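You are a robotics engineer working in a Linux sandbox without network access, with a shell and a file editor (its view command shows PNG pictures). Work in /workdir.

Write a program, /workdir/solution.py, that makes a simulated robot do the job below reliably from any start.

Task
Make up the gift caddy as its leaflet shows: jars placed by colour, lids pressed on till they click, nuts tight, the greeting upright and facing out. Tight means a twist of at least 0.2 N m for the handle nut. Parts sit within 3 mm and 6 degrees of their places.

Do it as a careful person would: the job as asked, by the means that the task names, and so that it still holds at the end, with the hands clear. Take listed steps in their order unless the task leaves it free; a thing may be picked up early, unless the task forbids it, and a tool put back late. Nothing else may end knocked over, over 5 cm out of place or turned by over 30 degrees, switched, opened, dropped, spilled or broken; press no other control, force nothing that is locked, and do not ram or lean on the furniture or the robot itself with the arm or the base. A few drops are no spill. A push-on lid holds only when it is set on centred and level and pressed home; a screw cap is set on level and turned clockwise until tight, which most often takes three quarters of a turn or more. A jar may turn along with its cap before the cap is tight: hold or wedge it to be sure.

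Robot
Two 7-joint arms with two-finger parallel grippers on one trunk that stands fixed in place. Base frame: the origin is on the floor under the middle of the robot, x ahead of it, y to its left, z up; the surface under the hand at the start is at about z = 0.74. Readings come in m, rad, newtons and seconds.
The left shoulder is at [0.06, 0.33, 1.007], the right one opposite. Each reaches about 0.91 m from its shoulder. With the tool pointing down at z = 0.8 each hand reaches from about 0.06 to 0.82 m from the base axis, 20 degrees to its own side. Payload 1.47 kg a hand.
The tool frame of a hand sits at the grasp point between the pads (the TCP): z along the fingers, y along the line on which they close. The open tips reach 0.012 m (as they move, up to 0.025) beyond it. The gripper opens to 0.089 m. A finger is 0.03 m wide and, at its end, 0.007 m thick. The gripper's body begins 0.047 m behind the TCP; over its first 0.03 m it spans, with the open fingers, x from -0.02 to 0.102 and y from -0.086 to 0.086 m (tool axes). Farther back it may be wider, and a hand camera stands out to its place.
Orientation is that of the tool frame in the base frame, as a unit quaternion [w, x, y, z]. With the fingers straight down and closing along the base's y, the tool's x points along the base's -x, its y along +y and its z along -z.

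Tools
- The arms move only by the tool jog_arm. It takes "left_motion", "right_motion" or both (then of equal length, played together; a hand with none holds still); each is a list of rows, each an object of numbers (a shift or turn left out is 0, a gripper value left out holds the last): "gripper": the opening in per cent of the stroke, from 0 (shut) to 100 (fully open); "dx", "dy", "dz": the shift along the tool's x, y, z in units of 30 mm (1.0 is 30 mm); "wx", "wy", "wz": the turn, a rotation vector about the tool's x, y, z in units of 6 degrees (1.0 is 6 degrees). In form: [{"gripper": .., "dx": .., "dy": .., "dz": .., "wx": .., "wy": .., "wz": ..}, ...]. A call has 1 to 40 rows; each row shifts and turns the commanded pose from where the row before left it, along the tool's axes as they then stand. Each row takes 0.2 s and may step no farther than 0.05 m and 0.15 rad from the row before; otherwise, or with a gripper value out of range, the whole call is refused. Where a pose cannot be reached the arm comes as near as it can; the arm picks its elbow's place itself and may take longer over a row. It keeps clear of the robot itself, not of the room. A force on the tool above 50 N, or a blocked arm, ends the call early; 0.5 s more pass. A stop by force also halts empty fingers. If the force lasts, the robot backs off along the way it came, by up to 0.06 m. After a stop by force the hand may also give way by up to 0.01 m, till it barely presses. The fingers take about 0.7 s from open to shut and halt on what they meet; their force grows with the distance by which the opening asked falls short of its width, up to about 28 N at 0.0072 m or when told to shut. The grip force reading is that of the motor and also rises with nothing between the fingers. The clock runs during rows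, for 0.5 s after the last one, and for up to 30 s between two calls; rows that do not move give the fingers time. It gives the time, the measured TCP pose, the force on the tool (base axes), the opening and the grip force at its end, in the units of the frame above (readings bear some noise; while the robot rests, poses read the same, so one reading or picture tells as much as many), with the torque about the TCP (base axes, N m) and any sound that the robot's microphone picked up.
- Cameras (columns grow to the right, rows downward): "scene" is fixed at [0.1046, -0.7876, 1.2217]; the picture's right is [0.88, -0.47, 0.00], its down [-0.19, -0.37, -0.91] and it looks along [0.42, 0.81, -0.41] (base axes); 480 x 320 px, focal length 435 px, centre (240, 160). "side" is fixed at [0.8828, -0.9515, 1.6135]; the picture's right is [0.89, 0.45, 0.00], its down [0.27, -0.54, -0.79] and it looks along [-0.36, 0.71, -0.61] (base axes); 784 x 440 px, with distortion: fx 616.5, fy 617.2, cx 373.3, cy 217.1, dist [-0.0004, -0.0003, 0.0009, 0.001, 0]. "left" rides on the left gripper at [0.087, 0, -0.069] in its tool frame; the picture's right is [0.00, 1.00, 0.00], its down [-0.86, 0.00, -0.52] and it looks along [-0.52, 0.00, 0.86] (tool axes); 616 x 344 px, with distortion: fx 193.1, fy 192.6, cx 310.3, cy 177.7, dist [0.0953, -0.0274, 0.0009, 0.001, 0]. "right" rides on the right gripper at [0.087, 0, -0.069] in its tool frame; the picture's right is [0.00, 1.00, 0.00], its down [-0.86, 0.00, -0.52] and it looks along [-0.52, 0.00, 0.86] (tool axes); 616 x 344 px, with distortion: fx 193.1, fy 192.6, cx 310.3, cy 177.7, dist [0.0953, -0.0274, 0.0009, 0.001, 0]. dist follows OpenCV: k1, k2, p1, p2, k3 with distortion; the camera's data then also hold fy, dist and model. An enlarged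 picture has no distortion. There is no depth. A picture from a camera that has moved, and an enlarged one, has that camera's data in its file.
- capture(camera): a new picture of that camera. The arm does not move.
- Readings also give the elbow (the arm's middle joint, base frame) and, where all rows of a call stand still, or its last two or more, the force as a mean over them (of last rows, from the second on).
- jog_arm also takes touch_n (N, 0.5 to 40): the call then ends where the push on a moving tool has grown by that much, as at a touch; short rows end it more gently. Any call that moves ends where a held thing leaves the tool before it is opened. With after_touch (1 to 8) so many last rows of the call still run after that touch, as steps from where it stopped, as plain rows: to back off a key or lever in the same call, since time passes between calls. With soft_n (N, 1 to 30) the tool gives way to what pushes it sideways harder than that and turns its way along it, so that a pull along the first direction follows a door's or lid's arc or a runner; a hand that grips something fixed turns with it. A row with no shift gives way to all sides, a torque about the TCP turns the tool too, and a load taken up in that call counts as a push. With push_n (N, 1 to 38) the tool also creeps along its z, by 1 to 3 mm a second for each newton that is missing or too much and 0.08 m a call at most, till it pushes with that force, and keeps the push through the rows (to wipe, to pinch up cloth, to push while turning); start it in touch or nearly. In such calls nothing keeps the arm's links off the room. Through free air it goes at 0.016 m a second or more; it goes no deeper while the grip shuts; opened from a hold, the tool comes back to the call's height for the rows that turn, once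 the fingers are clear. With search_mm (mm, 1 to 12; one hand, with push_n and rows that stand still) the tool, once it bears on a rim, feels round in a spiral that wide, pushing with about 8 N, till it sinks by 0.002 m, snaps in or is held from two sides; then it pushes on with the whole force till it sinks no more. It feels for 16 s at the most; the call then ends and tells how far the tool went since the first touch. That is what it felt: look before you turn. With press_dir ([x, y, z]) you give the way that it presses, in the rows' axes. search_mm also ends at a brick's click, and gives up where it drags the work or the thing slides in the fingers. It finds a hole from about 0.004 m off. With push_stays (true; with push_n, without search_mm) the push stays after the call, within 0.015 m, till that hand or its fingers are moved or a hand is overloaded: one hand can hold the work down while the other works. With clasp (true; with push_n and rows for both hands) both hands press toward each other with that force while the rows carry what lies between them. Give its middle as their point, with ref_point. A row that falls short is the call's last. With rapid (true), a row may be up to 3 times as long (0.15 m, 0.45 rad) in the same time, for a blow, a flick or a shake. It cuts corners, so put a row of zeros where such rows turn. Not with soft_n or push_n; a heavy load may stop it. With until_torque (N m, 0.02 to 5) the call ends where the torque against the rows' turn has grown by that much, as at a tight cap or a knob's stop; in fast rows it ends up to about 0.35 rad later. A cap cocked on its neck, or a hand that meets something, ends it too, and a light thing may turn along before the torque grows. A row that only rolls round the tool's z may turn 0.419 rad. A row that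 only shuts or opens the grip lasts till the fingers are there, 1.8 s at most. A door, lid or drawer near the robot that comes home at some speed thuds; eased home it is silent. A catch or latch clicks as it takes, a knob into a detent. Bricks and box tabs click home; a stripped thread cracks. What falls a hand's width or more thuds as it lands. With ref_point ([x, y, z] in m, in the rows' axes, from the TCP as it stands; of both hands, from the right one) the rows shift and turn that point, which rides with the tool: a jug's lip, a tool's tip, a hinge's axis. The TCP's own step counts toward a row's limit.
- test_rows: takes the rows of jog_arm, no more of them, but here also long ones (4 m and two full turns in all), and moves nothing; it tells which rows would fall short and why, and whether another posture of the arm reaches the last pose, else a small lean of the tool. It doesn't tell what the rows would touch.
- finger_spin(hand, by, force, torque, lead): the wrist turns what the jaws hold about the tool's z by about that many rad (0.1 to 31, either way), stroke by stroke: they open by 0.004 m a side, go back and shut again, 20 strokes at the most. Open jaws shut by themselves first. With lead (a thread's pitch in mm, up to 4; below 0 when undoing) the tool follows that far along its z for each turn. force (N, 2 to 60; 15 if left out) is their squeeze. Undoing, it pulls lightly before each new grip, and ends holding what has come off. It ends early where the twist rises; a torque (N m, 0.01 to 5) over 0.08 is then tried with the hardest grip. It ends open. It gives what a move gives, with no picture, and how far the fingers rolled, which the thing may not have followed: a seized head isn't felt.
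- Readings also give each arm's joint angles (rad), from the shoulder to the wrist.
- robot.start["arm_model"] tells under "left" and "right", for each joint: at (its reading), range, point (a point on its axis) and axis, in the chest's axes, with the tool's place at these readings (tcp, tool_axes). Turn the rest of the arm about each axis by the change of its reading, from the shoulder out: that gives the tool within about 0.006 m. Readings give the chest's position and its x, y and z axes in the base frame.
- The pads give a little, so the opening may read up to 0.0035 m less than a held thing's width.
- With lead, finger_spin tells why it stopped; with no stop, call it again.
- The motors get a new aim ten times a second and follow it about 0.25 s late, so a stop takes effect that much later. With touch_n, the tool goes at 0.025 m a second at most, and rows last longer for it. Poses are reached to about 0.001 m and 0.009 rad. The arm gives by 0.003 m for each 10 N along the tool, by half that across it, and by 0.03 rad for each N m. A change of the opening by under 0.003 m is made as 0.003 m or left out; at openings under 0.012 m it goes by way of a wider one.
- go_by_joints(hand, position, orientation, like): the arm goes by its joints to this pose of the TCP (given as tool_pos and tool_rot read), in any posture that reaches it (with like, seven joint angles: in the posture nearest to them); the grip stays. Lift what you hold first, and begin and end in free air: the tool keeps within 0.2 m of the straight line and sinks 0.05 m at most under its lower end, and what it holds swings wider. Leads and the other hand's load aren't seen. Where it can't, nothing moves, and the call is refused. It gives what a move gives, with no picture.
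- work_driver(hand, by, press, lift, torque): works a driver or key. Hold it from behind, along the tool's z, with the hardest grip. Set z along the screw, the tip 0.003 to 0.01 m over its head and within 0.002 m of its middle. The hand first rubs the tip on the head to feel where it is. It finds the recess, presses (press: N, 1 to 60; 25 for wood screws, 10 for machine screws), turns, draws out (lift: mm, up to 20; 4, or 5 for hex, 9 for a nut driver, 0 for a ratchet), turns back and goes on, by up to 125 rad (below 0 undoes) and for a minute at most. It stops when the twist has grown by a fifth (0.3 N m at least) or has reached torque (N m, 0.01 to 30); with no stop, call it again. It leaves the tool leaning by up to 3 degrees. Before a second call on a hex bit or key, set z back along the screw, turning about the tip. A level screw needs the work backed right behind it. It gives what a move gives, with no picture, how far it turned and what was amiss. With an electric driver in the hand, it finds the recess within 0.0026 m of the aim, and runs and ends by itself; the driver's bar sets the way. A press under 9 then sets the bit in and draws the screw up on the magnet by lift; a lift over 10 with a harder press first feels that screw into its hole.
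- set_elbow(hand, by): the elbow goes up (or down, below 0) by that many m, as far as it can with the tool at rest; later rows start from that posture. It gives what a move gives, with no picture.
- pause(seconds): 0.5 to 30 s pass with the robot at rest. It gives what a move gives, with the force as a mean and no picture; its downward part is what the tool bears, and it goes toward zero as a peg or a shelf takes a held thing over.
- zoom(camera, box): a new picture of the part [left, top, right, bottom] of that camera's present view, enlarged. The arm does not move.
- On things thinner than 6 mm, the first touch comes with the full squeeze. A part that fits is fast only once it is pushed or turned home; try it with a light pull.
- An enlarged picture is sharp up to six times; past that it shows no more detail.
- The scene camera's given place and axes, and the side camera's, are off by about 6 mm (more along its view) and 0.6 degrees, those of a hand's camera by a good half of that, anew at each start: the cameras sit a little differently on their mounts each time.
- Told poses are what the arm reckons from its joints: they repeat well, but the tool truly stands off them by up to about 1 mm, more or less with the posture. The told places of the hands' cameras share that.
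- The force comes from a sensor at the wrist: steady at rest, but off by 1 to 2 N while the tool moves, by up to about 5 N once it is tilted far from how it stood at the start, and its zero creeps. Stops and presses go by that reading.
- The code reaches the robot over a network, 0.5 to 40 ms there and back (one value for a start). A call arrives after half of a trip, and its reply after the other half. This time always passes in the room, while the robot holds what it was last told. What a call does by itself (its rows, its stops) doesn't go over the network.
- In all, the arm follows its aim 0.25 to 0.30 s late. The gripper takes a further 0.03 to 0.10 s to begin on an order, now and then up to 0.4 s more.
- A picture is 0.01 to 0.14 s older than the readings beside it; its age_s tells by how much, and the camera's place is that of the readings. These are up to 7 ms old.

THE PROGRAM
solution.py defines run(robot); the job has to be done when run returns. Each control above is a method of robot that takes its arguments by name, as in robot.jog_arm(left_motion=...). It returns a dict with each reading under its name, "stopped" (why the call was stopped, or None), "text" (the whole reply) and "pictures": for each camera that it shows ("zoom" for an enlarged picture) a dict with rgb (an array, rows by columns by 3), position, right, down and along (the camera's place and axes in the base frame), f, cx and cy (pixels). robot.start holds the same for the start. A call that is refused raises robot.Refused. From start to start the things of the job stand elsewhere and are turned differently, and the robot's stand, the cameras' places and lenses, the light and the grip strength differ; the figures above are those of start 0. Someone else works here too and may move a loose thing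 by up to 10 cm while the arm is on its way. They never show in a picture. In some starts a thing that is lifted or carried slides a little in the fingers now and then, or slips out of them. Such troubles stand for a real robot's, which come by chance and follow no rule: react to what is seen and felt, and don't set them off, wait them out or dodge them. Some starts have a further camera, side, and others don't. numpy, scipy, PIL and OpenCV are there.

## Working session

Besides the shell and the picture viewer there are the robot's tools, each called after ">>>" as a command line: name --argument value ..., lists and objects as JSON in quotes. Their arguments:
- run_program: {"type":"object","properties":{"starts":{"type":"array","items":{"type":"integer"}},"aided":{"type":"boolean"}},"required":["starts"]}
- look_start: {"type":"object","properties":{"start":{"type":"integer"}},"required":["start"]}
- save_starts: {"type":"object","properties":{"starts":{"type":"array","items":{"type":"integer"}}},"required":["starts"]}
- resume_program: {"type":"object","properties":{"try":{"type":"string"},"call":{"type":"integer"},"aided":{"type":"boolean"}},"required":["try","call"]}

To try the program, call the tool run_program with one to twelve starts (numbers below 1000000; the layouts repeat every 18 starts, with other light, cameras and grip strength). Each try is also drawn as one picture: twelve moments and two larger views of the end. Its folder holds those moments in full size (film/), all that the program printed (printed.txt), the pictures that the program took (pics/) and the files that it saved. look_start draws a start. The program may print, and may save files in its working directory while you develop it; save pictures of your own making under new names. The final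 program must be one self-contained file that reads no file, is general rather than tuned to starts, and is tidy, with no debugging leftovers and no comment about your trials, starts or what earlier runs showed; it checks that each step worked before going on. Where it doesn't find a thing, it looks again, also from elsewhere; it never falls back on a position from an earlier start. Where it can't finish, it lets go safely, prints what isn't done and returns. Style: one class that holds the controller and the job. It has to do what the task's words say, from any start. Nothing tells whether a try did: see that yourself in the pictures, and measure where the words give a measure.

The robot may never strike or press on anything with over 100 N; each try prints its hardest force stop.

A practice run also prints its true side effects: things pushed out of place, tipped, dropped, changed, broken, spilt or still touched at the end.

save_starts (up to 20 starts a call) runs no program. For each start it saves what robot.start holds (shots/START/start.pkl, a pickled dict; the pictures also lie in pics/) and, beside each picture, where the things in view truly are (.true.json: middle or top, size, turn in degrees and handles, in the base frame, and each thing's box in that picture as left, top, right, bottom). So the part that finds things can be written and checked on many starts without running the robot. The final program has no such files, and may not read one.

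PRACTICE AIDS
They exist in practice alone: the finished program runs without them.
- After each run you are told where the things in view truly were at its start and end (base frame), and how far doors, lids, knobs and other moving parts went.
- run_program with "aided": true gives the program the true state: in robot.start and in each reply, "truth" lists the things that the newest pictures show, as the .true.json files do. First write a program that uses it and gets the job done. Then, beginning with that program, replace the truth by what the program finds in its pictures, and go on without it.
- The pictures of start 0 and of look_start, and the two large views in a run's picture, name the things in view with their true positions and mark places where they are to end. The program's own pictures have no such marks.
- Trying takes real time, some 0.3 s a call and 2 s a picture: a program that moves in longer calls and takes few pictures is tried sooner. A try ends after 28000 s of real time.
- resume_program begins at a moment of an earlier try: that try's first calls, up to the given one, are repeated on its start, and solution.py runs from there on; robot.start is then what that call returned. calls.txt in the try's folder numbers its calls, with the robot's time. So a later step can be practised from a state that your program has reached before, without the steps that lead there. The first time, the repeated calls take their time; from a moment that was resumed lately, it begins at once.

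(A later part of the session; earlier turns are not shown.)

```bash
cd /workdir; cat src/p1_geom.py src/p2_parts.py
```

```text
"""Make up the gift caddy as its leaflet shows: dividers, jars, lids, bar, nuts and plaque.

Lengths are in metres, except in the tables of shapes, which are in millimetres.
A pose is a 4 x 4 matrix; a shape is a list of boxes and cylinders in the frame of its part.
"""
from collections import Counter
from contextlib import suppress
from functools import lru_cache, wraps
from itertools import islice, product
from types import SimpleNamespace as Record

import cv2
import numpy as np
from scipy.linalg import block_diag
from scipy.spatial import KDTree
from scipy.spatial.transform import Rotation

MM = 0.001
UP = np.array([0.0, 0.0, 1.0])


# ---------------------------------------------------------------- poses

def turn(vector):
    return cv2.Rodrigues(np.asarray(vector, float))[0]


def turns_of(vectors):
    return np.array([turn(vector) for vector in vectors]).reshape(-1, 3, 3)


def turn_vector(matrix):
    return Rotation.from_matrix(matrix[:3, :3]).as_rotvec()


def pose(position=(0, 0, 0), rotation=None):
    result = np.eye(4)
    result[:3, 3] = position
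    if rotation is not None:
        result[:3, :3] = rotation[:3, :3]
    return result


def spin(axis, degrees):
    """The pose that only turns about the x (0), y (1) or z (2) axis."""
    return pose(rotation=turn(np.eye(3)[axis] * np.radians(degrees)))


def inverse(frame):
    return pose(-frame[:3, :3].T @ frame[:3, 3], frame[:3, :3].T)


def carry(frame, points):
    return np.asarray(points) @ frame[:3, :3].T + frame[:3, 3]


def poses(positions, rotations):
    result = np.tile(np.eye(4), (len(positions), 1, 1))
    result[:, :3, 3], result[:, :3, :3] = positions, rotations
    return result


def nudge(six):
    return pose(six[:3], turn(six[3:]))


def lifted(frame, height):
    return pose(UP * height) @ frame


def unit(vector):
    return vector / np.maximum(np.linalg.norm(vector, axis=-1, keepdims=True), 1e-12)


def heading(frame):
    return np.degrees(np.arctan2(frame[1, 0], frame[0, 0]))


def lean(frame):
    return np.degrees(np.arccos(np.clip(frame[2, 2], -1, 1)))


def aimed(axis):
    """A pose at the origin whose z points along the axis."""
    return pose(rotation=Rotation.align_vectors(axis, UP)[0].as_matrix())


def blend(a, b, share):
    return pose(a[:3, 3] + share * (b[:3, 3] - a[:3, 3]),
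                a[:3, :3] @ turn(share * turn_vector(inverse(a) @ b)))


def angle_between(a, b):
    return np.arccos(np.clip(((a[:3, :3] * b[:3, :3]).sum() - 1) / 2, -1, 1))


def stride(a, b, step):
    """How many rows it takes from one pose to the other, at `step` metres or 0.12 rad a row."""
    return max(np.linalg.norm((a - b)[:3, 3]) / step, angle_between(a, b) / 0.12)


def straight(a, b, step):
    count = max(1, int(np.ceil(stride(a, b, step))))
    return [blend(a, b, (i + 1) / count) for i in range(count)]


# ---------------------------------------------------------------- shapes

def box(x, y, z):
    """A box between the given limits (mm) along each axis."""
    limits = np.array([x, y, z], float) * MM
    return Record(round=False, centre=limits.mean(1), half=np.abs(limits[:, 1] - limits[:, 0]) / 2)


def cylinder(radius, z, x=0.0, y=0.0):
    """An upright cylinder (mm)."""
    solid = box((x - radius, x + radius), (y - radius, y + radius), z)
    solid.round = True
    return solid


def rim(solid, margin):
    """Points whose convex hull is the solid with a margin round it."""
    signs = np.array(list(product((-1, 1), repeat=3)), float)
    if solid.round:
        signs = np.array([(np.cos(a), np.sin(a), z) for a in np.radians(range(0, 360, 20)) for z in (-1, 1)])
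    return solid.centre + signs * (solid.half + margin)


def distance_to(shape, points):
    """Signed distance from each point to the shape."""
    result = np.full(points.shape[:-1], np.inf)
    for solid in shape:
        off = points - solid.centre
        out = np.abs(off) - solid.half
        if solid.round:
            out = np.stack([np.hypot(off[..., 0], off[..., 1]) - solid.half[0], out[..., 2]], -1)
        result = np.minimum(result, np.linalg.norm(np.maximum(out, 0), axis=-1) + np.minimum(out.max(-1), 0))
    return result


def hides(shape, points, eye):
    """Which points the shape hides from the eye (both in the shape's frame). A solid that holds the eye hides nothing."""
    ray = eye - points
    ray[np.abs(ray) < 1e-9] = 1e-9
    hidden = np.zeros(len(points), bool)
    for solid in shape:
        off, half = points - solid.centre, solid.half - 0.1 * MM
        a, b = (-half - off) / ray, (half - off) / ray
        near, far = np.minimum(a, b).max(1), np.maximum(a, b).min(1)
        if solid.round:
            square = (ray[:, :2] ** 2).sum(1)
            middle = -(off[:, :2] * ray[:, :2]).sum(1) / square
            spread = middle ** 2 - ((off[:, :2] ** 2).sum(1) - half[0] ** 2) / square
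            root = np.sqrt(np.maximum(spread, 0))
            near, far = np.maximum(near, middle - root), np.minimum(far, middle + root)
        hidden |= (near < far) & (far > 0) & (far < 1)
    return hidden


def sharp_edges(shape, step):
    """Points along the shape's outer edges, and the edges' directions."""
    points, tangents, first, second = [], [], [], []
    for solid in shape:
        if solid.round:
            angle = np.linspace(0, 2 * np.pi, max(16, int(2 * np.pi * solid.half[0] / step)), endpoint=False)
            outward = np.stack([np.cos(angle), np.sin(angle), 0 * angle], 1)
            for side in (-1, 1):
                points.append(solid.centre + outward * solid.half[0] + side * solid.half[2] * UP)
                tangents.append(np.cross(UP, outward))
                first.append(outward)
                second.append(np.tile(side * UP, (len(angle), 1)))
            continue
        for axis, s, t in product(range(3), (-1, 1), (-1, 1)):
            along, a, b = np.roll(np.eye(3), -axis, 0)
            count = max(3 if step < 2 * MM else 1, int(2 * solid.half[axis] / step))
            share = (np.arange(count)[:, None] + 0.5) / count * 2 - 1
            points.append(solid.centre + (share * along + s * a + t * b) * solid.half)
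            for table, row in ((tangents, along), (first, s * a), (second, t * b)):
                table.append(np.tile(row, (count, 1)))
    points, tangents, first, second = map(np.vstack, (points, tangents, first, second))
    free = np.ones(len(points), bool)
    for s, t in ((1, 1), (1, -1), (-1, 1)):
        free &= distance_to(shape, points + 0.2 * MM * (s * first + t * second)) > 0
    return points[free], tangents[free]


def outline(shape, eye, step):
    """Points along the sides of the shape's cylinders as the eye sees them."""
    points = [np.zeros((0, 3))]
    for solid in shape:
        off = eye - solid.centre
        reach = np.hypot(off[0], off[1])
        if solid.round and reach > 1.2 * solid.half[0]:
            count = max(1, int(2 * solid.half[2] / step))
            heights = ((np.arange(count)[:, None] + 0.5) / count * 2 - 1) * solid.half[2]
            for side in (-1, 1):
                angle = np.arctan2(off[1], off[0]) + side * np.arccos(solid.half[0] / reach)
                points.append(solid.centre + solid.half[0] * np.array([np.cos(angle), np.sin(angle), 0]) + heights * UP)
    points = np.vstack(points)
    return points, np.tile(UP, (len(points), 1))


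def faces(solid, counts, top=True):
    """Points spread over a solid's sides and top, each in a row with the face's normal there."""
    rows = [(np.arange(count) + 0.5) / count * 2 - 1 for count in counts]
    if solid.round:
        ring = [np.array([np.cos(a), np.sin(a), 0]) for a in np.pi * rows[0]]
        found = [(out + z * UP, out) for out in ring for z in rows[2]]
        found += [(r * out + UP, UP) for out in ring for r in (0.45, 0.8) if top]
    else:
        found = [(np.insert(place, axis, side), side * np.eye(3)[axis]) for axis in range(3) for side in (-1, 1)
                 for place in product(*(row for i, row in enumerate(rows) if i != axis))]
    return np.array([(*(solid.centre + place * solid.half), *normal) for place, normal in found], np.float32)


def fringe(solid, counts, margin):
    """Points that show beside a solid, `margin` mm off its sides, each with the way from which it is seen so."""
    sides = [row for row in faces(solid, (*counts[:2], 1)) if not row[5]]
    return np.array([(*(row[:3] + row[3:] * margin * MM + side * solid.half[2] * UP), *unit(0.4 * UP - side * row[3:]))
                     for row in sides for side in (-1, 1)], np.float32)


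def model(shape, drawn=None, step=3.0, painted=(), beside=()):
    """What is known of a kind of thing: its bulk, the shape whose edges show in pictures, and where its colours do and don't."""
    drawn = shape if drawn is None else drawn
    low = np.min([solid.centre - solid.half for solid in shape], 0)
    high = np.max([solid.centre + solid.half for solid in shape], 0)
    return Record(shape=shape, drawn=drawn, step=step * MM, edges=sharp_edges(drawn, step * MM),
                  hull=sharp_edges(shape, max(step, 5.0) * MM)[0], middle=(low + high) / 2, half=(high - low) / 2,
                  corners=np.array(list(product(*zip(low, high)))), painted=painted, beside=beside)


def gap(mover, frame, obstacles, enough=0.03):
    """The least distance from a model at this pose to the obstacles (model, pose), up to `enough`."""
    least = enough
    for other, place in obstacles:
        there = inverse(place) @ frame
        if (np.abs(carry(there, mover.middle) - other.middle) - other.half - np.abs(there[:3, :3]) @ mover.half).max() > least:
            continue
        for points, solid, change in ((mover.hull, other, there), (other.hull, mover, inverse(there))):
            points = carry(change, points)
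            points = points[(np.abs(points - solid.middle) < solid.half + max(least, 0)).all(1)]
            if len(points):
                least = min(least, distance_to(solid.shape, points).min())
    return least


# The caddy's frame: origin under the middle of the tray, x from the plaque's side to the back, z up.
FLOOR, POST_TOP, STUD_TOP, STUD_Y, RIB_Y = 8.0, 124.5, 146.0, 108.0, 34.0


def caddy_shape():
    shape = [box((-73, 73), (-112, 112), (0, FLOOR)), box((-81, -73), (-40, 40), (6.7, 9.7))]
    for s in (-1, 1):
        shape += [box((s * 67.1, s * 72.9), (-112, 112), (0, 36)), box((-67.1, 67.1), (s * 100.1, s * 112), (0, 36)),
                  box((-15.8, 15.8), (s * 103.8, s * 111.9), (36, POST_TOP)),
                  cylinder(2.7, (POST_TOP, STUD_TOP), y=s * STUD_Y),
                  box((-81, -78.1), (s * 30.3, s * 40), (9.7, 36.4)), box((-78.1, -72.9), (s * 35.6, s * 40), (9.7, 36.4))]
        for t in (-1, 1):
            shape.append(box((t * 2.75, t * 6.15), (s * 95.3, s * 100.1), (FLOOR, 32.4)))
            shape += [box((s * 62.3, s * 67.1), (y + t * 2.75, y + t * 6.15), (FLOOR, 32.4)) for y in (-RIB_Y, RIB_Y)]
    return shape


def plate_shape(length, height, notches=(), notch_z=(0, 0)):
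    """An upright plate, 4 mm thick along x."""
    rest = (0, notch_z[0]) if notch_z[0] else (notch_z[1], height)
    limits = [-length / 2, *(y + side for y in notches for side in (-2.5, 2.5)), length / 2]
    return [box((-2, 2), limits[i:i + 2], rest if i % 2 else (0, height)) for i in range(len(limits) - 1)]


def rack_shape(spacing, x=0, y=0):
    return [box((x + s * 2.6, x + s * 10.6), (y + t * spacing - 6, y + t * spacing + 6), (0, 8)) for s in (-1, 1) for t in (-1, 1)]


def tip_reach(width):
    """How far the finger tips reach beyond the TCP at this opening; they swing on links of 55 mm."""
    return np.sqrt(0.055 ** 2 - (width / 2 - 0.0089) ** 2) - 0.030


@lru_cache(maxsize=None)
def hand_model(width_mm):
    tip, pad = tip_reach(width_mm * MM) / MM, width_mm / 2
    shape = [box((-24, 32), (-53, 53), (-80, -46)), box((-38, 38), (-53, 53), (-150, -80)),
             cylinder(48, (-200, -150)), cylinder(80, (-300, -200)), box((-59, -30), (-17, 17), (-121, -77)),
             box((74, 109), (-13, 13), (-100, -66)), box((37, 85), (-7, 7), (-126, -86))]
    for s in (-1, 1):
        shape += [box((-16, 16), (s * pad, s * (pad + 6.5)), (tip - 42, tip)),
                  box((-10, 10), (s * (pad + 6.5), s * (pad + 12.5)), (tip - 42, tip - 7)),
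                  box((-16, 16), (s * pad, s * (pad + 17)), (-60, tip - 39)),
                  box((-9, 9), (s * (pad + 17), s * (pad + 32)), (-85, tip - 45)),
                  box((-9, 9), (s * (pad + 32), s * (54 + 0.38 * width_mm)), (-90, tip - 53))]
    hand = model(shape, step=6)
    skin = [faces(solid, np.ceil(solid.half * (np.pi if solid.round else 1, 1, 1) / 0.01).astype(int)) for solid in shape[:4]]
    hand.hull = np.vstack([hand.hull, *(rows[:, :3] for rows in skin)])
    return hand


def hand_at(width):
    return hand_model(round(width / MM))


BOARD_TOP, TABLE_TOP = 0.752, 0.740
LABEL_Z = (17.2, 43.3)

# The racks on the board that hold the dividers and, the last, the plaque: half the spacing of their blocks, x and y (mm).
RACKS = ((46.5, -4.5, -240), (46.5, 60.5, -240), (70, 125.5, -260), (21.5, -79.5, -200))


def plain(solid, counts, margin, step, colour, around=None, shape=None, details=()):
    """The model of a thing that has one colour all over. Its details are only drawn; a hole as a flat disc."""
    shape = shape or [solid]
    return model(shape, shape + list(details), step, painted=[(colour, faces(solid, counts))],
                 beside=[(around or colour, fringe(solid, counts, margin))])


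def front(ys, zs, x=0):
    """Points (mm) on a face that looks along -x, each in a row with that normal."""
    return np.array([(x * MM, y * MM, z * MM, -1, 0, 0) for y in ys for z in zs], np.float32)


def leaflet_model():
    """The leaflet's sheet, known by the two dark pictures in its lowest row."""
    return model([box((0, 4), (-210, 210), (z, z + 30)) for z in range(0, 330, 30)], step=10,
                 painted=[("warm", front((-140, -120, -100, -80, -60, 75, 95, 115), (30, 45, 60, 72)))],
                 beside=[("warm", np.vstack([front((-190, -170, -30, 0, 30, 165, 190), (20, 45, 70)),
                                             front(range(-180, 181, 40), (3, 96))]))])


def jar_model(colour):
    """A jar's glass hardly shows, so it is known by its label and its rolls."""
    label = cylinder(26.1, LABEL_Z)
    rolls = faces(cylinder(21, (0, 57)), (9, 1, 0))
    return model([cylinder(26, (0, 49.5)), cylinder(23.5, (49.5, 59.5))], [label], 1.5,
                 painted=[(colour, faces(label, (18, 1, 4), top=False)), (colour + " rolls", rolls)])


JARS = ("yellow jar", "green jar", "orange jar")
PLATES = ("short divider", "long divider", "plaque")
MODELS = {
    "board": plain(box((-170, 170), (-378, 378), (-12, 0)), (9, 20, 1), 10, 5, "warm", "tan",
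                   details=[block for rack in RACKS for block in rack_shape(*rack)]),
    "caddy": plain(box((-73, 73), (-112, 112), (0, 36)), (7, 10, 1), 9, 2.5, "brown", shape=caddy_shape()),
    "leaflet": leaflet_model(),
    "holder": plain(box((-81, -73), (-40, 40), (7, 10)), (2, 12, 1), 10, 3, "brass"),
    "short divider": model(plate_shape(132.6, 36, [0], (18, 36)), step=1.5),
    "long divider": model(plate_shape(198, 36, [-RIB_Y, RIB_Y], (0, 18.5)), step=1.5),
    "plaque": plain(plate_shape(70, 44)[0], (1, 6, 4), 5, 1.5, "red"),
    **{kind: jar_model(kind.split()[0]) for kind in JARS},
    "lid": plain(cylinder(27, (0, 14)), (12, 1, 1), 5, 1.5, "red", shape=[cylinder(27, (0, 13)), cylinder(26, (13, 14))],
                 details=[cylinder(24.7, (-0.25, 1))]),
    "bar": plain(box((-12, 12), (-121, 121), (0, 12)), (2, 14, 1), 6, 1.5, "brown",
                 details=[cylinder(3.5, (-0.25, 12.25), y=y) for y in (-STUD_Y, STUD_Y)]),
    "nut": plain(cylinder(13.8, (4, 14)), (10, 1, 2), 4, 1.0, "brass", shape=[cylinder(13.8, (4, 14)), cylinder(8.8, (0, 4))],
                 details=[cylinder(3.4, (-0.25, 14.25))]),
}

# Where a thing bears print, and where it bears less or none: a label's large letters stand toward the jar's mouth,
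# and the greeting has a short line over a long one.
PRINT = {
    **dict.fromkeys(JARS, [faces(cylinder(26.1, z), (72, 1, 6), top=False) for z in ((31, 39), (21, 29))]),
    "plaque": [np.vstack([front(range(-21, 22), range(16, 20), -2), front(range(-12, 13), range(26, 30), -2)]),
               np.vstack([front([*range(-22, -16), *range(17, 23)], range(25, 30), -2),
                          -front(range(-21, 22, 2), range(-29, -15, 2), -2)])],
}

# In the board's frame as it first lies: the table, and the partition, shelf, cabinet and walls round it.
TABLE = model([box((-198, 600), (-412, 870), (-40, -12))], step=40)
ROOM = [box((-1500, -337), (464, 515), (-752, 350)), box((-238, 700), (678, 900), (545, 900)),
        box((240, 700), (-420, 900), (586, 1200)), box((-2000, 700), (870, 1000), (-752, 2000)),
        box((600, 700), (-2000, 1000), (-752, 2000))]

# The ranges of hue (degrees) and saturation that make up each colour, after the white balance.
COLOURS = {
    "warm": [(-30, 65, 0.2, 1)],
    "tan": [(25, 42, 0.22, 0.6)],
    "brown": [(-20, 23, 0.12, 0.62), (8, 25, 0.62, 1)],
    "red": [(-30, 7, 0.3, 1), (-45, -2, 0.08, 0.3)],
    "brass": [(35, 64, 0.55, 1)],
    "yellow": [(36, 50, 0.68, 1)],
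    "orange": [(14, 27, 0.76, 1)],
    "green": [(75, 150, 0.28, 1)],
    "yellow rolls": [(24, 35, 0.55, 1)],
    "orange rolls": [(10, 23, 0.55, 1)],
    "green rolls": [(41, 66, 0.36, 0.75)],
}

# The hand camera as it is told to sit in the tool's frame, and a tool that points straight down.
MOUNT = pose((0.087, 0, -0.069), np.array([[0, 1, 0], [-0.8558, 0, -0.5173], [-0.5173, 0, 0.8558]]).T)
MOUNT[:3, :3] = Rotation.from_matrix(MOUNT[:3, :3]).as_matrix()
DOWN = spin(1, 180)
STROKE = 0.0888
FULL_STRETCH = 0.645
HANDS = ("left", "right")
OTHER = {"left": "right", "right": "left"}
SIDE = {"left": 1, "right": -1}
SWINGS = (0.0, -0.4, 0.4, -0.8, 0.8)
SAFE_Z = BOARD_TOP + 0.165
NARROW, WIDE = 0.007, 0.012  # The fingers' slack in and outside the caddy.
APPROACH = 0.06  # How far from a held thing the other hand lines up with it.
SEARCH = ((0, 0), (0, 0), (0, 1), (0, -1), (1, 0), (-1, 0), (0, 2), (0, -2))  # The shifts (mm) to try if it won't go in.
ROUND = (*JARS, "lid", "nut")
FASTENED = ("lid", "nut")
LEAD = 1.0 * MM  # The pitch of the studs' thread.
POST_WIDTH = 31.6 * MM


def at(x, y, z, yaw=0):
    return pose(np.array([x, y, z]) * MM) @ spin(2, yaw)


# The leaflet's steps: each part's kind, its place in the caddy's frame, and how far (mm) it slides down into it.
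CELLS = [(kind, x, y) for kind, y in zip(JARS, (68, 0, -68)) for x in (-34.3, 34.3)]
STEPS = [
    [("short divider", at(0, y, FLOOR, 90), 28) for y in (RIB_Y, -RIB_Y)],
    [("long divider", at(0, 0, FLOOR), 36)],
    [(kind, at(x, y, FLOOR), 36) for kind, x, y in CELLS],
    [("lid", at(0, 0, 50), 10) for _ in CELLS],
    [("bar", at(0, 0, POST_TOP), STUD_TOP - POST_TOP)],
    [("nut", at(0, y, POST_TOP + 12), STUD_TOP - POST_TOP - 12) for y in (STUD_Y, -STUD_Y)],
    [("plaque", at(-75.55, 0, FLOOR), 28.5)],
]


# ---------------------------------------------------------------- grasps

def flip(kind, axis):
    """The half turn about an axis through the thing's middle."""
    return pose(MODELS[kind].middle) @ spin(axis, 180) @ pose(-MODELS[kind].middle)


@lru_cache(maxsize=None)
def symmetries(kind):
    """The turns that leave a thing as it was."""
    turns = [spin(2, yaw) for yaw in range(0, 360, 10 if kind in ROUND else 360 if kind in ("plaque", "caddy") else 180)]
    return turns + [turned @ flip(kind, 1) for turned in turns if kind == "bar"]


def likenesses(kind):
    """The turns that leave a thing's bulk as it was, but not the thing: where its notch, mouth or greeting lies."""
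    return [pose()] + [flip(kind, axis) for axis in {"plaque": (0, 1, 2), "bar": ()}.get(kind, (1,))]


def misplacement(kind, frame, goal):
    """How far, sideways and in height, the thing's farthest corner is from where it belongs."""
    points = MODELS[kind].corners * ((0, 0, 1) if kind in ROUND else 1)
    offs = [carry(frame @ turned, points) - carry(goal, points) for turned in symmetries(kind)]
    off = min(offs, key=np.linalg.norm)
    return np.linalg.norm(off[:, :2], axis=1).max(), np.abs(off[:, 2]).max()


def pinches(kind):
    """The ways to pinch a thing across its x, and across its z with its x turned up.

    Each is (offset along its y, height of the finger tips, tilt about the line on which they close,
    further depth, cost), in mm and degrees. In the second list the heights count from the thing's middle.
    """
    def both(values):
        return sorted({side * value for value in values for side in (-1, 1)})

    def corner(tilt):
        return 16 * abs(np.sin(np.radians(tilt)))

    if kind in JARS:
        ways = ((39, 0, 0, 0), (42, 10, 0, 1), (33, 20, 0, 2), (29, 32, 3, 3), (29, 45, 7, 3.5), (28, 56, 9, 4),
                (28, 75, 12, 3.5), (28, 90, 14, 3), (28, 90, 8, 5), (17, 90, 14, 4))
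        return [(0, height, tilt, depth, cost) for height, size, depth, cost in ways for tilt in both([size])], \
            [(0, 0, 0, 0, 5), (0, 13, 0, 0, 7)]
    if kind in ("lid", "nut"):
        ways = [(0, 3, 0, 0, 0), (0, 5, 0, 0, 0.3), (0, 8 if kind == "lid" else 6, 0, 0, 2)]
        ways += [(0, 2 + corner(tilt), tilt, 0, abs(tilt) / 12) for tilt in both((10, 20))]
        ways += [(-0.8 * corner(90 - tilt) * np.sign(tilt), 2 + corner(tilt), tilt, 0, 4) for tilt in both((35, 50))]
        return ways + [(0, 7, tilt, 9, 3 + (90 - abs(tilt)) / 30) for tilt in both((65, 90))], []
    if kind == "bar":
        return [(offset, height + corner(tilt), tilt, 0, abs(tilt) / 15 + abs(abs(offset) - 40) / 30 + height / 8)
                for offset in both((0, 40, 70, 95)) for height, tilts in ((2.5, (0, 10, 20)), (6, (0,))) for tilt in both(tilts)], \
            [(offset, -8 + corner(tilt), tilt, 0, 1 + abs(tilt) / 15 + abs(offset) / 60)
             for offset in both((0, 40, 80)) for tilt in both((0, 20))]
    offsets = both({"short divider": (0, 20, 38, 56), "long divider": (0, 10, 50, 66, 88), "plaque": (0, 15, 31)}[kind])
    if kind == "plaque":
        ways = [(offset, 36.5 + abs(tilt) / 6, tilt, 0, abs(tilt) / 15) for offset in (-31, 31) for tilt in both((0, 12))]
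        ways += [(offset, 28, tilt, 0, 2 + abs(tilt) / 15) for offset in offsets for tilt in both((0, 25))]
    else:
        ways = [(offset, 19, tilt, 0, abs(tilt) / 15 + abs(offset) / 30) for offset in offsets for tilt in both((0, 13, 25, 36))]
        ways += [(offset, 27, 0, 0, 2 + abs(offset) / 30) for offset in offsets]
    return ways, [(offset, height + corner(tilt), tilt, 0, 1.5 + height / 6 + abs(tilt) / 15 + abs(offset) / 60)
                  for offset in offsets for height, tilt in ((-7, 0), (-1, 0), (-7, -20), (-7, 20))]


@lru_cache(maxsize=None)
def grasps(kind):
    """The ways to hold a thing, best first: the tool's pose in the thing's frame, and the width between the pads."""
    model, found = MODELS[kind], []
    if kind == "caddy":
        return [Record(frame=at(0, y, POST_TOP - 14, yaw) @ DOWN @ pose((0, 0, -tip_reach(POST_WIDTH))), width=POST_WIDTH, cost=0)
                for y in (-STUD_Y, STUD_Y) for yaw in (90, 270)]
    for axis, origin, ways in zip((0, 2), (pose(), pose(model.middle) @ spin(1, 90)), pinches(kind)):
        width = 2 * model.half[axis]
        for offset, height, tilt, depth, cost in ways:
            frame = origin @ at(0, offset, height, 90) @ spin(1, tilt) @ DOWN @ pose((0, 0, depth * MM - tip_reach(width)))
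            if gap(hand_at(width + WIDE), frame, [(model, pose())]) > 0.004:
                found += [Record(frame=turned @ frame, width=width, cost=cost) for turned in likenesses(kind)]
    return sorted(found, key=lambda grasp: grasp.cost)


# ---------------------------------------------------------------- room to move

def lowest(bodies, frame):
    """The height of the lowest point of the bodies (model, pose in the tool's frame) with the tool at this pose."""
    return min(carry(frame @ place, body.hull)[:, 2].min() for body, place in bodies)


def skyline(obstacles):
    """A function that tells how far some points must rise to pass over the obstacles and the board with room to spare."""
    corner, cell = np.array([-0.3, -1.0]), 0.004
    heights = np.full((550, 450), BOARD_TOP, np.float32)
    solids = [carry(frame, rim(solid, 0)) for other, frame in obstacles for solid in other.shape]
    for points in sorted(solids, key=lambda points: points[:, 2].max()):
        cells = np.round((points[:, :2] - corner) / cell).astype(np.int32)
        cv2.fillConvexPoly(heights, cv2.convexHull(cells), max(float(points[:, 2].max()), BOARD_TOP))
    heights = cv2.dilate(heights, cv2.getStructuringElement(cv2.MORPH_ELLIPSE, (7, 7))) + 0.018

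    def wanting(points):
        cells = np.clip(np.round((points[..., :2] - corner) / cell).astype(int), 0, (449, 549))
        return (heights[cells[..., 1], cells[..., 0]] - points[..., 2]).max(-1)

    return wanting


# ---------------------------------------------------------------- the arms' joints

def arm_chain(told, chest):
    """The arm's joint axes and tool pose with all joints at zero, in the base frame."""
    points, axes = carry(chest, told["point"]), unit(np.array(told["axis"]) @ chest[:3, :3].T)
    tool = chest @ pose(told["tcp"], Rotation.from_matrix(np.array(told["tool_axes"]).T).as_matrix())
    for i, angle in enumerate(told["at"]):
        back = pose(points[i]) @ pose(rotation=turn(-angle * axes[i])) @ pose(-points[i])
        points[i + 1:], axes[i + 1:], tool = carry(back, points[i + 1:]), axes[i + 1:] @ back[:3, :3].T, back @ tool
    return Record(points=points, axes=axes, tool=tool, limits=np.array(told["range"]))


def forward(chain, angles):
    """The tool's pose, and each joint's point and axis, at these joint angles."""
    rotation, shift, points, axes = np.eye(3), np.zeros(3), [], []
    for point, axis, angle in zip(chain.points, chain.axes, angles):
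        points.append(rotation @ point + shift)
        axes.append(rotation @ axis)
        rotation = rotation @ turn(axis * angle)
        shift = points[-1] - rotation @ point
    return pose(shift, rotation) @ chain.tool, np.array(points), np.array(axes)


def stretch(chain, goal):
    """How far the wrist's last bend lies from the shoulder with the tool at this pose."""
    wrist = carry(goal, (0, 0, -0.247)) - chain.points[0]
    return np.linalg.norm(wrist - 0.076 * unit(wrist - (wrist @ goal[:3, 2]) * goal[:3, 2]))


def arm_clear(chain, angles, room):
    """Whether the arm keeps well off the room at these joint angles."""
    tool, points, _ = forward(chain, angles)
    shoulder, elbow, wrist, flange = points[[1, 3, 5, 6]]
    spots = [(shoulder + elbow) / 2, elbow, (elbow + wrist) / 2, wrist, flange, tool[:3, 3], (tool @ MOUNT)[:3, 3]]
    return room is None or (distance_to(ROOM, carry(inverse(room), spots)) > (0.08, 0.135, 0.11, 0.1, 0.08, 0.08, 0.05)).all()


def joints_for(chain, goal, swing=0.0):
    """Joint angles that reach the pose with some travel to spare, or None. The elbow is up, and aside by the swing."""
    if not 0.15 < stretch(chain, goal) < FULL_STRETCH:
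        return None
    wrist = carry(goal, (0, 0, -0.247)) - chain.points[0]
    sense = chain.axes[0][2]
    angles = np.array([sense * np.arctan2(wrist[1], wrist[0]), 0.2, swing, 1.6, 0, 1.3, 0])
    left_over = inverse(forward(chain, angles)[0]) @ goal
    angles[6] = sense * np.radians(heading(left_over))
    for _ in range(25):
        tool, points, axes = forward(chain, angles)
        miss = np.r_[goal[:3, 3] - tool[:3, 3], 0.3 * cv2.Rodrigues(goal[:3, :3] @ tool[:3, :3].T)[0].ravel()]
        if np.linalg.norm(miss) < 2e-4:
            angles[6] = (angles[6] + np.pi) % (2 * np.pi) - np.pi
            spare = np.minimum(angles - chain.limits[:, 0], chain.limits[:, 1] - angles)
            sound = spare.min() > 0.25 and angles[3] > 0.68 and angles[5] > 0.25 and abs(angles[0]) < 1.5
            return angles if sound else None
        slopes = np.vstack([np.cross(axes, tool[:3, 3] - points).T, 0.3 * axes.T])
        slopes[:, 2] = 0
        change = slopes.T @ np.linalg.solve(slopes @ slopes.T + 1e-4 * np.eye(6), miss)
        angles = angles + change * min(1, 0.5 / np.abs(change).max())
    return None
```

```bash
cd /workdir; cat src/p5_control.py
```

```text
# ---------------------------------------------------------------- the controller and the job

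def remembered(method):
    """Work a plan out only once for the same arguments, till the job forgets its plans."""
    @wraps(method)
    def recall(self, *arguments):
        key = method, *(value.tobytes() if isinstance(value, np.ndarray) else id(value) if isinstance(value, Record) else value
                        for value in arguments)
        if key not in self.plans:
            self.plans[key] = method(self, *arguments)
        return self.plans[key]

    return recall


class CaddyJob:
    """Drives the two arms through the leaflet's steps. A step that goes wrong raises RuntimeError."""

    def __init__(self, robot):
        self.robot = robot
        self.state = robot.start
        chest = pose(self.state["chest position"])
        self.chains = {hand: arm_chain(self.state["arm_model"][hand], chest) for hand in HANDS}
        self.aim = {hand: self.tool(hand) for hand in HANDS}
        self.aim_exact = dict.fromkeys(HANDS, False)
        self.mount = dict.fromkeys(HANDS, MOUNT)
        self.gains = {}
        self.held = dict.fromkeys(HANDS)
        self.board = Record(name="board", model=MODELS["board"], frame=None)
        self.caddy = Record(name="caddy", kind="caddy", model=MODELS["caddy"], frame=None, home=None)
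        self.leaflet = Record(name="leaflet", model=MODELS["leaflet"], frame=None)
        self.room = None
        self.racks = []
        self.things = [Record(name=f"{kind} {i}", kind=kind, model=MODELS[kind], frame=None, last_seen=None, home=None,
                              studied=False, fastened=False, grasp=None, in_hand=None, put=None,
                              tries=0, bumps=0, slides=0, troubles=0)
                       for i, (kind, _, _) in enumerate(sum(STEPS, []))]
        self.steps = [[Record(name=f"place {i}", kind=kind, anchor=self.caddy, home=home, entry=entry * MM, thing=None)
                       for i, (kind, home, entry) in enumerate(step)] for step in STEPS]
        self.focus = np.array([0.55, 0.0, BOARD_TOP])
        self.in_doubt = False
        self.margin = 2 * MM
        self.sweeps = 0
        self.failures = Counter()
        self.plans = {}

    # ------------------------------------------------------------ readings and the room

    def call(self, control, **arguments):
        """Use one of the robot's controls, and notice if a hand has lost its load. Returns why it stopped, or None."""
        try:
            self.state = getattr(self.robot, control)(**arguments)
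        except self.robot.Refused as refusal:
            raise RuntimeError(f"{control} was refused: {refusal}") from None
        stopped = self.state["stopped"]
        for hand, thing in self.held.items():
            if thing and ("left the tool" in (stopped or "") or self.opening(hand) < max(thing.grasp.width - 0.008, MM)):
                self.lose_aim(hand)
                self.held[hand], thing.frame = None, self.tool(hand) @ thing.in_hand
                self.lose(thing)
                raise RuntimeError(f"the {thing.kind} slipped out")
        return stopped

    def tool(self, hand):
        w, x, y, z = self.state[hand + "_tool_rot"]
        return pose(self.state[hand + "_tool_pos"], Rotation.from_quat([x, y, z, w]).as_matrix())

    def opening(self, hand):
        return self.state[hand + "_opening"]

    def joints(self, hand):
        return np.array(self.state[hand + "_joint angles"])

    def inward(self, hand, point):
        """The level direction from the point toward the arm's shoulder."""
        return unit((self.chains[hand].points[0] - point) * (1, 1, 0))

    def bodies(self, hand, frame=pose()):
        """The hand and what it holds, each with its pose in the tool's frame, or with the tool at the given pose."""
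        thing = self.held[hand]
        return [(hand_at(self.opening(hand)), frame)] + ([(thing.model, frame @ thing.in_hand)] if thing else [])

    def supports(self):
        return [(self.board.model, self.board.frame), (TABLE, self.room)]

    def obstacles(self, *without):
        """What stands on the board and the table, as far as it is known."""
        return [(thing.model, thing.frame) for thing in (self.caddy, self.leaflet, *self.racks, *self.things)
                if thing.frame is not None and thing not in without and thing not in self.held.values()]

    def loose(self):
        """The things that lie about, as far as they have been found."""
        return [thing for thing in self.things if thing.frame is not None and thing.home is None and thing not in self.held.values()]

    def missing(self):
        return [thing for thing in self.things if thing.frame is None]

    @staticmethod
    def middle(thing):
        return carry(thing.frame, thing.model.middle)

    @staticmethod
    def lose(thing):
        thing.last_seen, thing.frame, thing.studied, thing.fastened = thing.frame, None, False, False

    def place_caddy(self, frame):
        self.caddy.frame = frame
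        for thing in self.things:
            if thing.home is not None:
                thing.frame = frame @ thing.home

    # ------------------------------------------------------------ moving

    def jog(self, hand, frames, **options):
        """Lead the tool through the poses, one row each. Returns why it stopped, or None."""
        for first in range(0, len(frames), 40):
            way, rows = [self.aim[hand], *frames[first:first + 40]], []
            for before, after in zip(way, way[1:]):
                step = inverse(before) @ after
                values = np.r_[step[:3, 3] / 0.03, turn_vector(step) / np.radians(6)].round(7)
                rows.append(dict(zip(("dx", "dy", "dz", "wx", "wy", "wz"), map(float, values))))
            stopped = self.call("jog_arm", **{hand + "_motion": rows}, **options)
            self.aim[hand] = way[-1]
            if stopped:
                self.lose_aim(hand)
                if "row's line" in stopped:
                    line = [blend(a, b, share) for a, b in zip(way, way[1:]) for share in np.linspace(0, 1, 21)]
                    self.aim[hand] = min(line, key=lambda frame: stride(frame, self.aim[hand], 0.005))
                return stopped
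        return None

    def lose_aim(self, hand):
        self.aim[hand], self.aim_exact[hand] = self.tool(hand), False

    def through(self, hand, waypoints, step=0.025):
        """The poses of the rows that lead straight from one waypoint to the next."""
        return [frame for a, b in zip([self.aim[hand], *waypoints], waypoints) for frame in straight(a, b, step)]

    def move(self, hand, *waypoints, step=0.025, settle=3):
        """Go through free air from waypoint to waypoint, and let the arm come to rest."""
        for way in (waypoints, waypoints[-1:]):
            stopped = self.jog(hand, self.through(hand, way, step) + [way[-1]] * settle)
            if stopped:
                raise RuntimeError(stopped)
            miss = np.linalg.norm((self.tool(hand) - way[-1])[:3, 3])
            if miss < 0.005:
                return
            self.lose_aim(hand)
            if miss > 0.02:
                break
        raise RuntimeError(f"the {hand} hand fell short")

    def creep(self, hand, *waypoints, step=0.02):
        """Go from waypoint to waypoint, ready to stop at a touch."""
        if self.jog(hand, self.through(hand, waypoints, step) + [waypoints[-1]] * 3, touch_n=8):
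            raise RuntimeError("something is in the way")

    def arrive(self, hand, goal):
        """Bring the tool exactly to a pose close by. Returns the shift by which its aim had to be put off for that.

        The motors leave out small steps, so each try comes from a little farther off.
        """
        shift = pose()
        for _ in range(3):
            self.move(hand, shift @ lifted(goal, 0.004) @ spin(2, 1.6), shift @ goal, step=0.012)
            miss = (goal - self.tool(hand))[:3, 3] * (1, 1, 0)
            print("ARRIVE", show(self.tool(hand), goal), end=" ")  # DEV
            if np.linalg.norm(miss) < 0.7 * MM:
                break
            shift = pose(0.8 * miss) @ shift
        return self.aim[hand] @ inverse(goal)

    def posture(self, hand, frame):
        """Joint angles that reach the pose with the arm clear of the room, or None."""
        for swing in SWINGS:
            angles = joints_for(self.chains[hand], frame, swing)
            if angles is not None and arm_clear(self.chains[hand], angles, self.room):
                return angles
            if angles is None and not swing:
                break
        return None

    def set_posture(self, hand, swing):
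        """Bring the elbow back to its place. Going by the joints also tells the exact pose that the arm is commanded to."""
        goal = self.aim[hand]
        angles = joints_for(self.chains[hand], goal, swing)
        if angles is None or abs(angles[6] - self.joints(hand)[6]) > 2 \
                or (abs(self.joints(hand)[2] - swing) < 0.25 and (self.aim_exact[hand] or self.held[hand])):
            return
        x, y, z, w = map(float, Rotation.from_matrix(goal[:3, :3]).as_quat())
        stopped = self.call("go_by_joints", hand=hand, position=goal[:3, 3].tolist(), orientation=[w, x, y, z],
                            like=angles.tolist())
        self.aim_exact[hand] = True
        if stopped:
            self.lose_aim(hand)
            raise RuntimeError(stopped)

    def ladder(self, hand, frame, height):
        """Poses that lead from this one up by the height, drawn toward the shoulder where the arm needs it, or None."""
        chain, inward = self.chains[hand], self.inward(hand, frame[:3, 3])
        rungs, pull = [frame], 0.0
        for rise in np.linspace(0, height, int(np.ceil(max(height - MM, 0) / 0.02)) + 1)[1:]:
            while stretch(chain, pose(UP * rise + inward * pull) @ frame) > FULL_STRETCH - 0.003:
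                pull += 0.003
                if pull > rise + 0.01:
                    return None
            rungs.append(pose(UP * rise + inward * pull) @ frame)
        return rungs

    def way_out(self, hand, frame, fingers):
        """Poses that lead the empty hand from this one back along its fingers and up above everything, or None."""
        backed = frame @ pose((0, 0, -0.012 - 0.06 * abs(frame[2, 1])))
        rungs = self.ladder(hand, backed, SAFE_Z - lowest([(fingers, pose())], backed))
        return rungs and [frame, *rungs]

    def crossing(self, hand, goal, swing):
        """Poses that lead to the goal by an even change of the joints, or None."""
        chain = self.chains[hand]
        begin, end = (joints_for(chain, frame, swing) for frame in (self.aim[hand], goal))
        if end is None:
            return None
        if begin is None or abs(begin[6] - self.joints(hand)[6]) > 2:
            begin = self.joints(hand)
        errors = inverse(forward(chain, begin)[0]) @ self.aim[hand], inverse(forward(chain, end)[0]) @ goal
        return np.array([forward(chain, begin + (end - begin) * share)[0] @ blend(*errors, share)
                         for share in np.linspace(0, 1, 3 + int(np.abs(end - begin) @ (50, 50, 0, 30, 25, 25, 12)))])

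    def detours(self, hand, crossing):
        """The crossing as it is and bent to either side, each raised to pass over what is in its way; the best first.

        An empty hand keeps above everything. A load is carried over the board, and low where the way is known.
        """
        thing, wanting = self.held[hand], skyline(self.obstacles())
        points = np.vstack([carry(place, body.hull) for body, place in self.bodies(hand)])
        points = points @ crossing[:, :3, :3].transpose(0, 2, 1)
        floor = crossing[:, 2, 3].copy()
        if thing and not self.in_doubt:
            floor[1:-1] = 0
        else:
            floor = np.maximum(floor, SAFE_Z - 0.002 - points[..., 2].min(1))
        shares, line = np.linspace(0, 1, len(crossing))[:, None], (crossing[-1] - crossing[0])[:3, 3]
        aside = unit(np.cross(UP, line)) if np.hypot(*line[:2]) > 0.02 else unit(crossing[0, :3, 3] * (1, 1, 0))
        offers = []
        for bend, skew in [(0, 1), *product((-0.04, 0.04, -0.08, 0.08, -0.13, 0.13), (0.5, 1, 2) if thing else (1,))]:
            way = crossing.copy()
            way[:, :3, 3] += bend * np.sin(np.pi * shares ** skew) * aside
            swept = points + way[:, None, :3, 3]
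            run = np.r_[0, np.cumsum(np.linalg.norm(np.diff(swept[:, ::20, :2], axis=0), axis=2).mean(1))]
            needed = np.maximum(way[:, 2, 3] + wanting(swept), floor)
            way[:, 2, 3] = (needed - np.abs(run[:, None] - run)).max(1)
            steps = np.linalg.norm(np.diff(np.vstack([crossing[0, :3, 3], way[:, :3, 3], crossing[-1, :3, 3]]), axis=0), axis=1)
            cost = steps.sum() * 0.03
            if thing:
                middles = way[:, :3, :3] @ carry(thing.in_hand, thing.model.middle) + way[:, :3, 3]
                brink = distance_to(TABLE.shape, carry(inverse(self.room), middles - (0.07, 0.07, 0)) * (1, 1, 0) - 0.02 * UP)
                cost += (steps[1:] + steps[:-1]) / 2 @ (middles[:, 2] - BOARD_TOP + 3 * np.maximum(brink, 0))
            offers.append((cost, way))
        return [way for _, way in sorted(offers, key=lambda offer: offer[0])]

    def route(self, hand, goal, ahead=()):
        """The poses up, across and down to the goal, and a swing of the elbow that suits them and the poses ahead; or None."""
        chain, bodies = self.chains[hand], self.bodies(hand)
        others = self.bodies(OTHER[hand], self.tool(OTHER[hand]))
        room = 0.55 * min(gap(body, end @ place, others) for end in (self.aim[hand], goal) for body, place in bodies)

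        def suits(frame, swing):
            angles = joints_for(chain, frame, swing)
            return angles is not None and arm_clear(chain, angles, self.room)

        for swing in SWINGS:
            crossing = self.crossing(hand, goal, swing) if all(suits(frame, swing) for frame in (goal, *ahead)) else None
            for way in self.detours(hand, crossing) if crossing is not None else ():
                up, down = (self.ladder(hand, end, (top - end)[2, 3]) for end, top in ((self.aim[hand], way[0]), (goal, way[-1])))
                if up is None or down is None:
                    continue
                way[:, :3, 3] += np.linspace((up[-1] - way[0])[:3, 3], (down[-1] - way[-1])[:3, 3], len(way))
                if all(stretch(chain, frame) < FULL_STRETCH and suits(frame, swing) for frame in way[4::4]) \
                        and all(gap(body, frame @ place, others) >= room for frame in (*up, *way[::2], *down) for body, place in bodies):
                    return up, way, down[::-1], swing
        return None

    def travel(self, hand, goal, ahead=()):
        """Bring the hand to a pose in free air. The elbow wanders as the wrist rolls, and is set back on the way."""
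        route = self.route(hand, goal, ahead)
        if route is None:
            raise RuntimeError(f"no free way for the {hand} hand")
        up, way, down, swing = route
        step = 0.03 if self.held[hand] else 0.045
        rows = self.through(hand, up[1:2], 0.007) + up[2:] + up[1:][-1:] * 2
        if abs(self.joints(hand)[2] - swing) > 0.3:
            self.move(hand, *rows, up[-1], step=step, settle=0)
            self.set_posture(hand, swing)
            rows = []
        last = mark = way[0]
        for frame, following in zip(way[1:-1], way[2:]):
            if stride(last, following, step) > 1:
                rows.append(last := frame)
                if angle_between(frame, mark) > 1.1 and angle_between(frame, goal) > 0.4:
                    self.move(hand, *rows, step=step, settle=0)
                    self.set_posture(hand, swing)
                    rows, mark = [], frame
        self.move(hand, *rows, *down[:1] * (len(down) > 1), *down, step=step)
        self.set_posture(hand, swing)

    def park(self, hand, target=None, across=None):
        """Put the hand aside with its camera facing the target, and looking along `across` as far as it can."""
        board = np.array([0.55, 0.0]) if self.board.frame is None else self.board.frame[:2, 3]
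        target = np.r_[board, 0] if target is None else target
        offers = []
        for x in (0.3, 0.37, 0.45, 0.53, 0.61):
            spot = np.array([x, board[1] + 0.4 * SIDE[hand], 1.0])
            sight = unit((target - spot) * (1, 1, 0))
            frame = pose(spot) @ spin(2, np.degrees(np.arctan2(sight[1], sight[0]))) @ spin(1, -20) @ DOWN
            slant = 1 if across is None else abs(sight @ across)
            moved = np.linalg.norm(spot - self.aim[hand][:3, 3])
            if self.posture(hand, frame) is not None and gap(hand_at(STROKE), frame, self.obstacles()) >= 0.03:
                offers.append((0.1 * moved - min(slant, 0.4), moved, frame))
        for _, moved, frame in sorted(offers, key=lambda offer: offer[0]):
            if moved < 0.01 and angle_between(frame, self.aim[hand]) < 0.35:
                break
            if self.route(hand, frame):
                self.travel(hand, frame)
                break
        if not self.held[hand] and self.opening(hand) < STROKE - 0.01:
            self.set_grip(hand, STROKE)

    def make_way(self, hand):
        """Get the other hand out of this one's way."""
        other = OTHER[hand]
        middle = 0.0 if self.board.frame is None else self.board.frame[1, 3]
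        if abs(SIDE[other] * (self.tool(other)[1, 3] - middle) - 0.4) > 0.01:
            self.park(other)

    def set_grip(self, hand, width):
        percent = float(np.clip(100 * width / STROKE, 0, 100))
        if self.call("jog_arm", **{hand + "_motion": [{"gripper": percent}, {}]}):
            self.lose_aim(hand)
```

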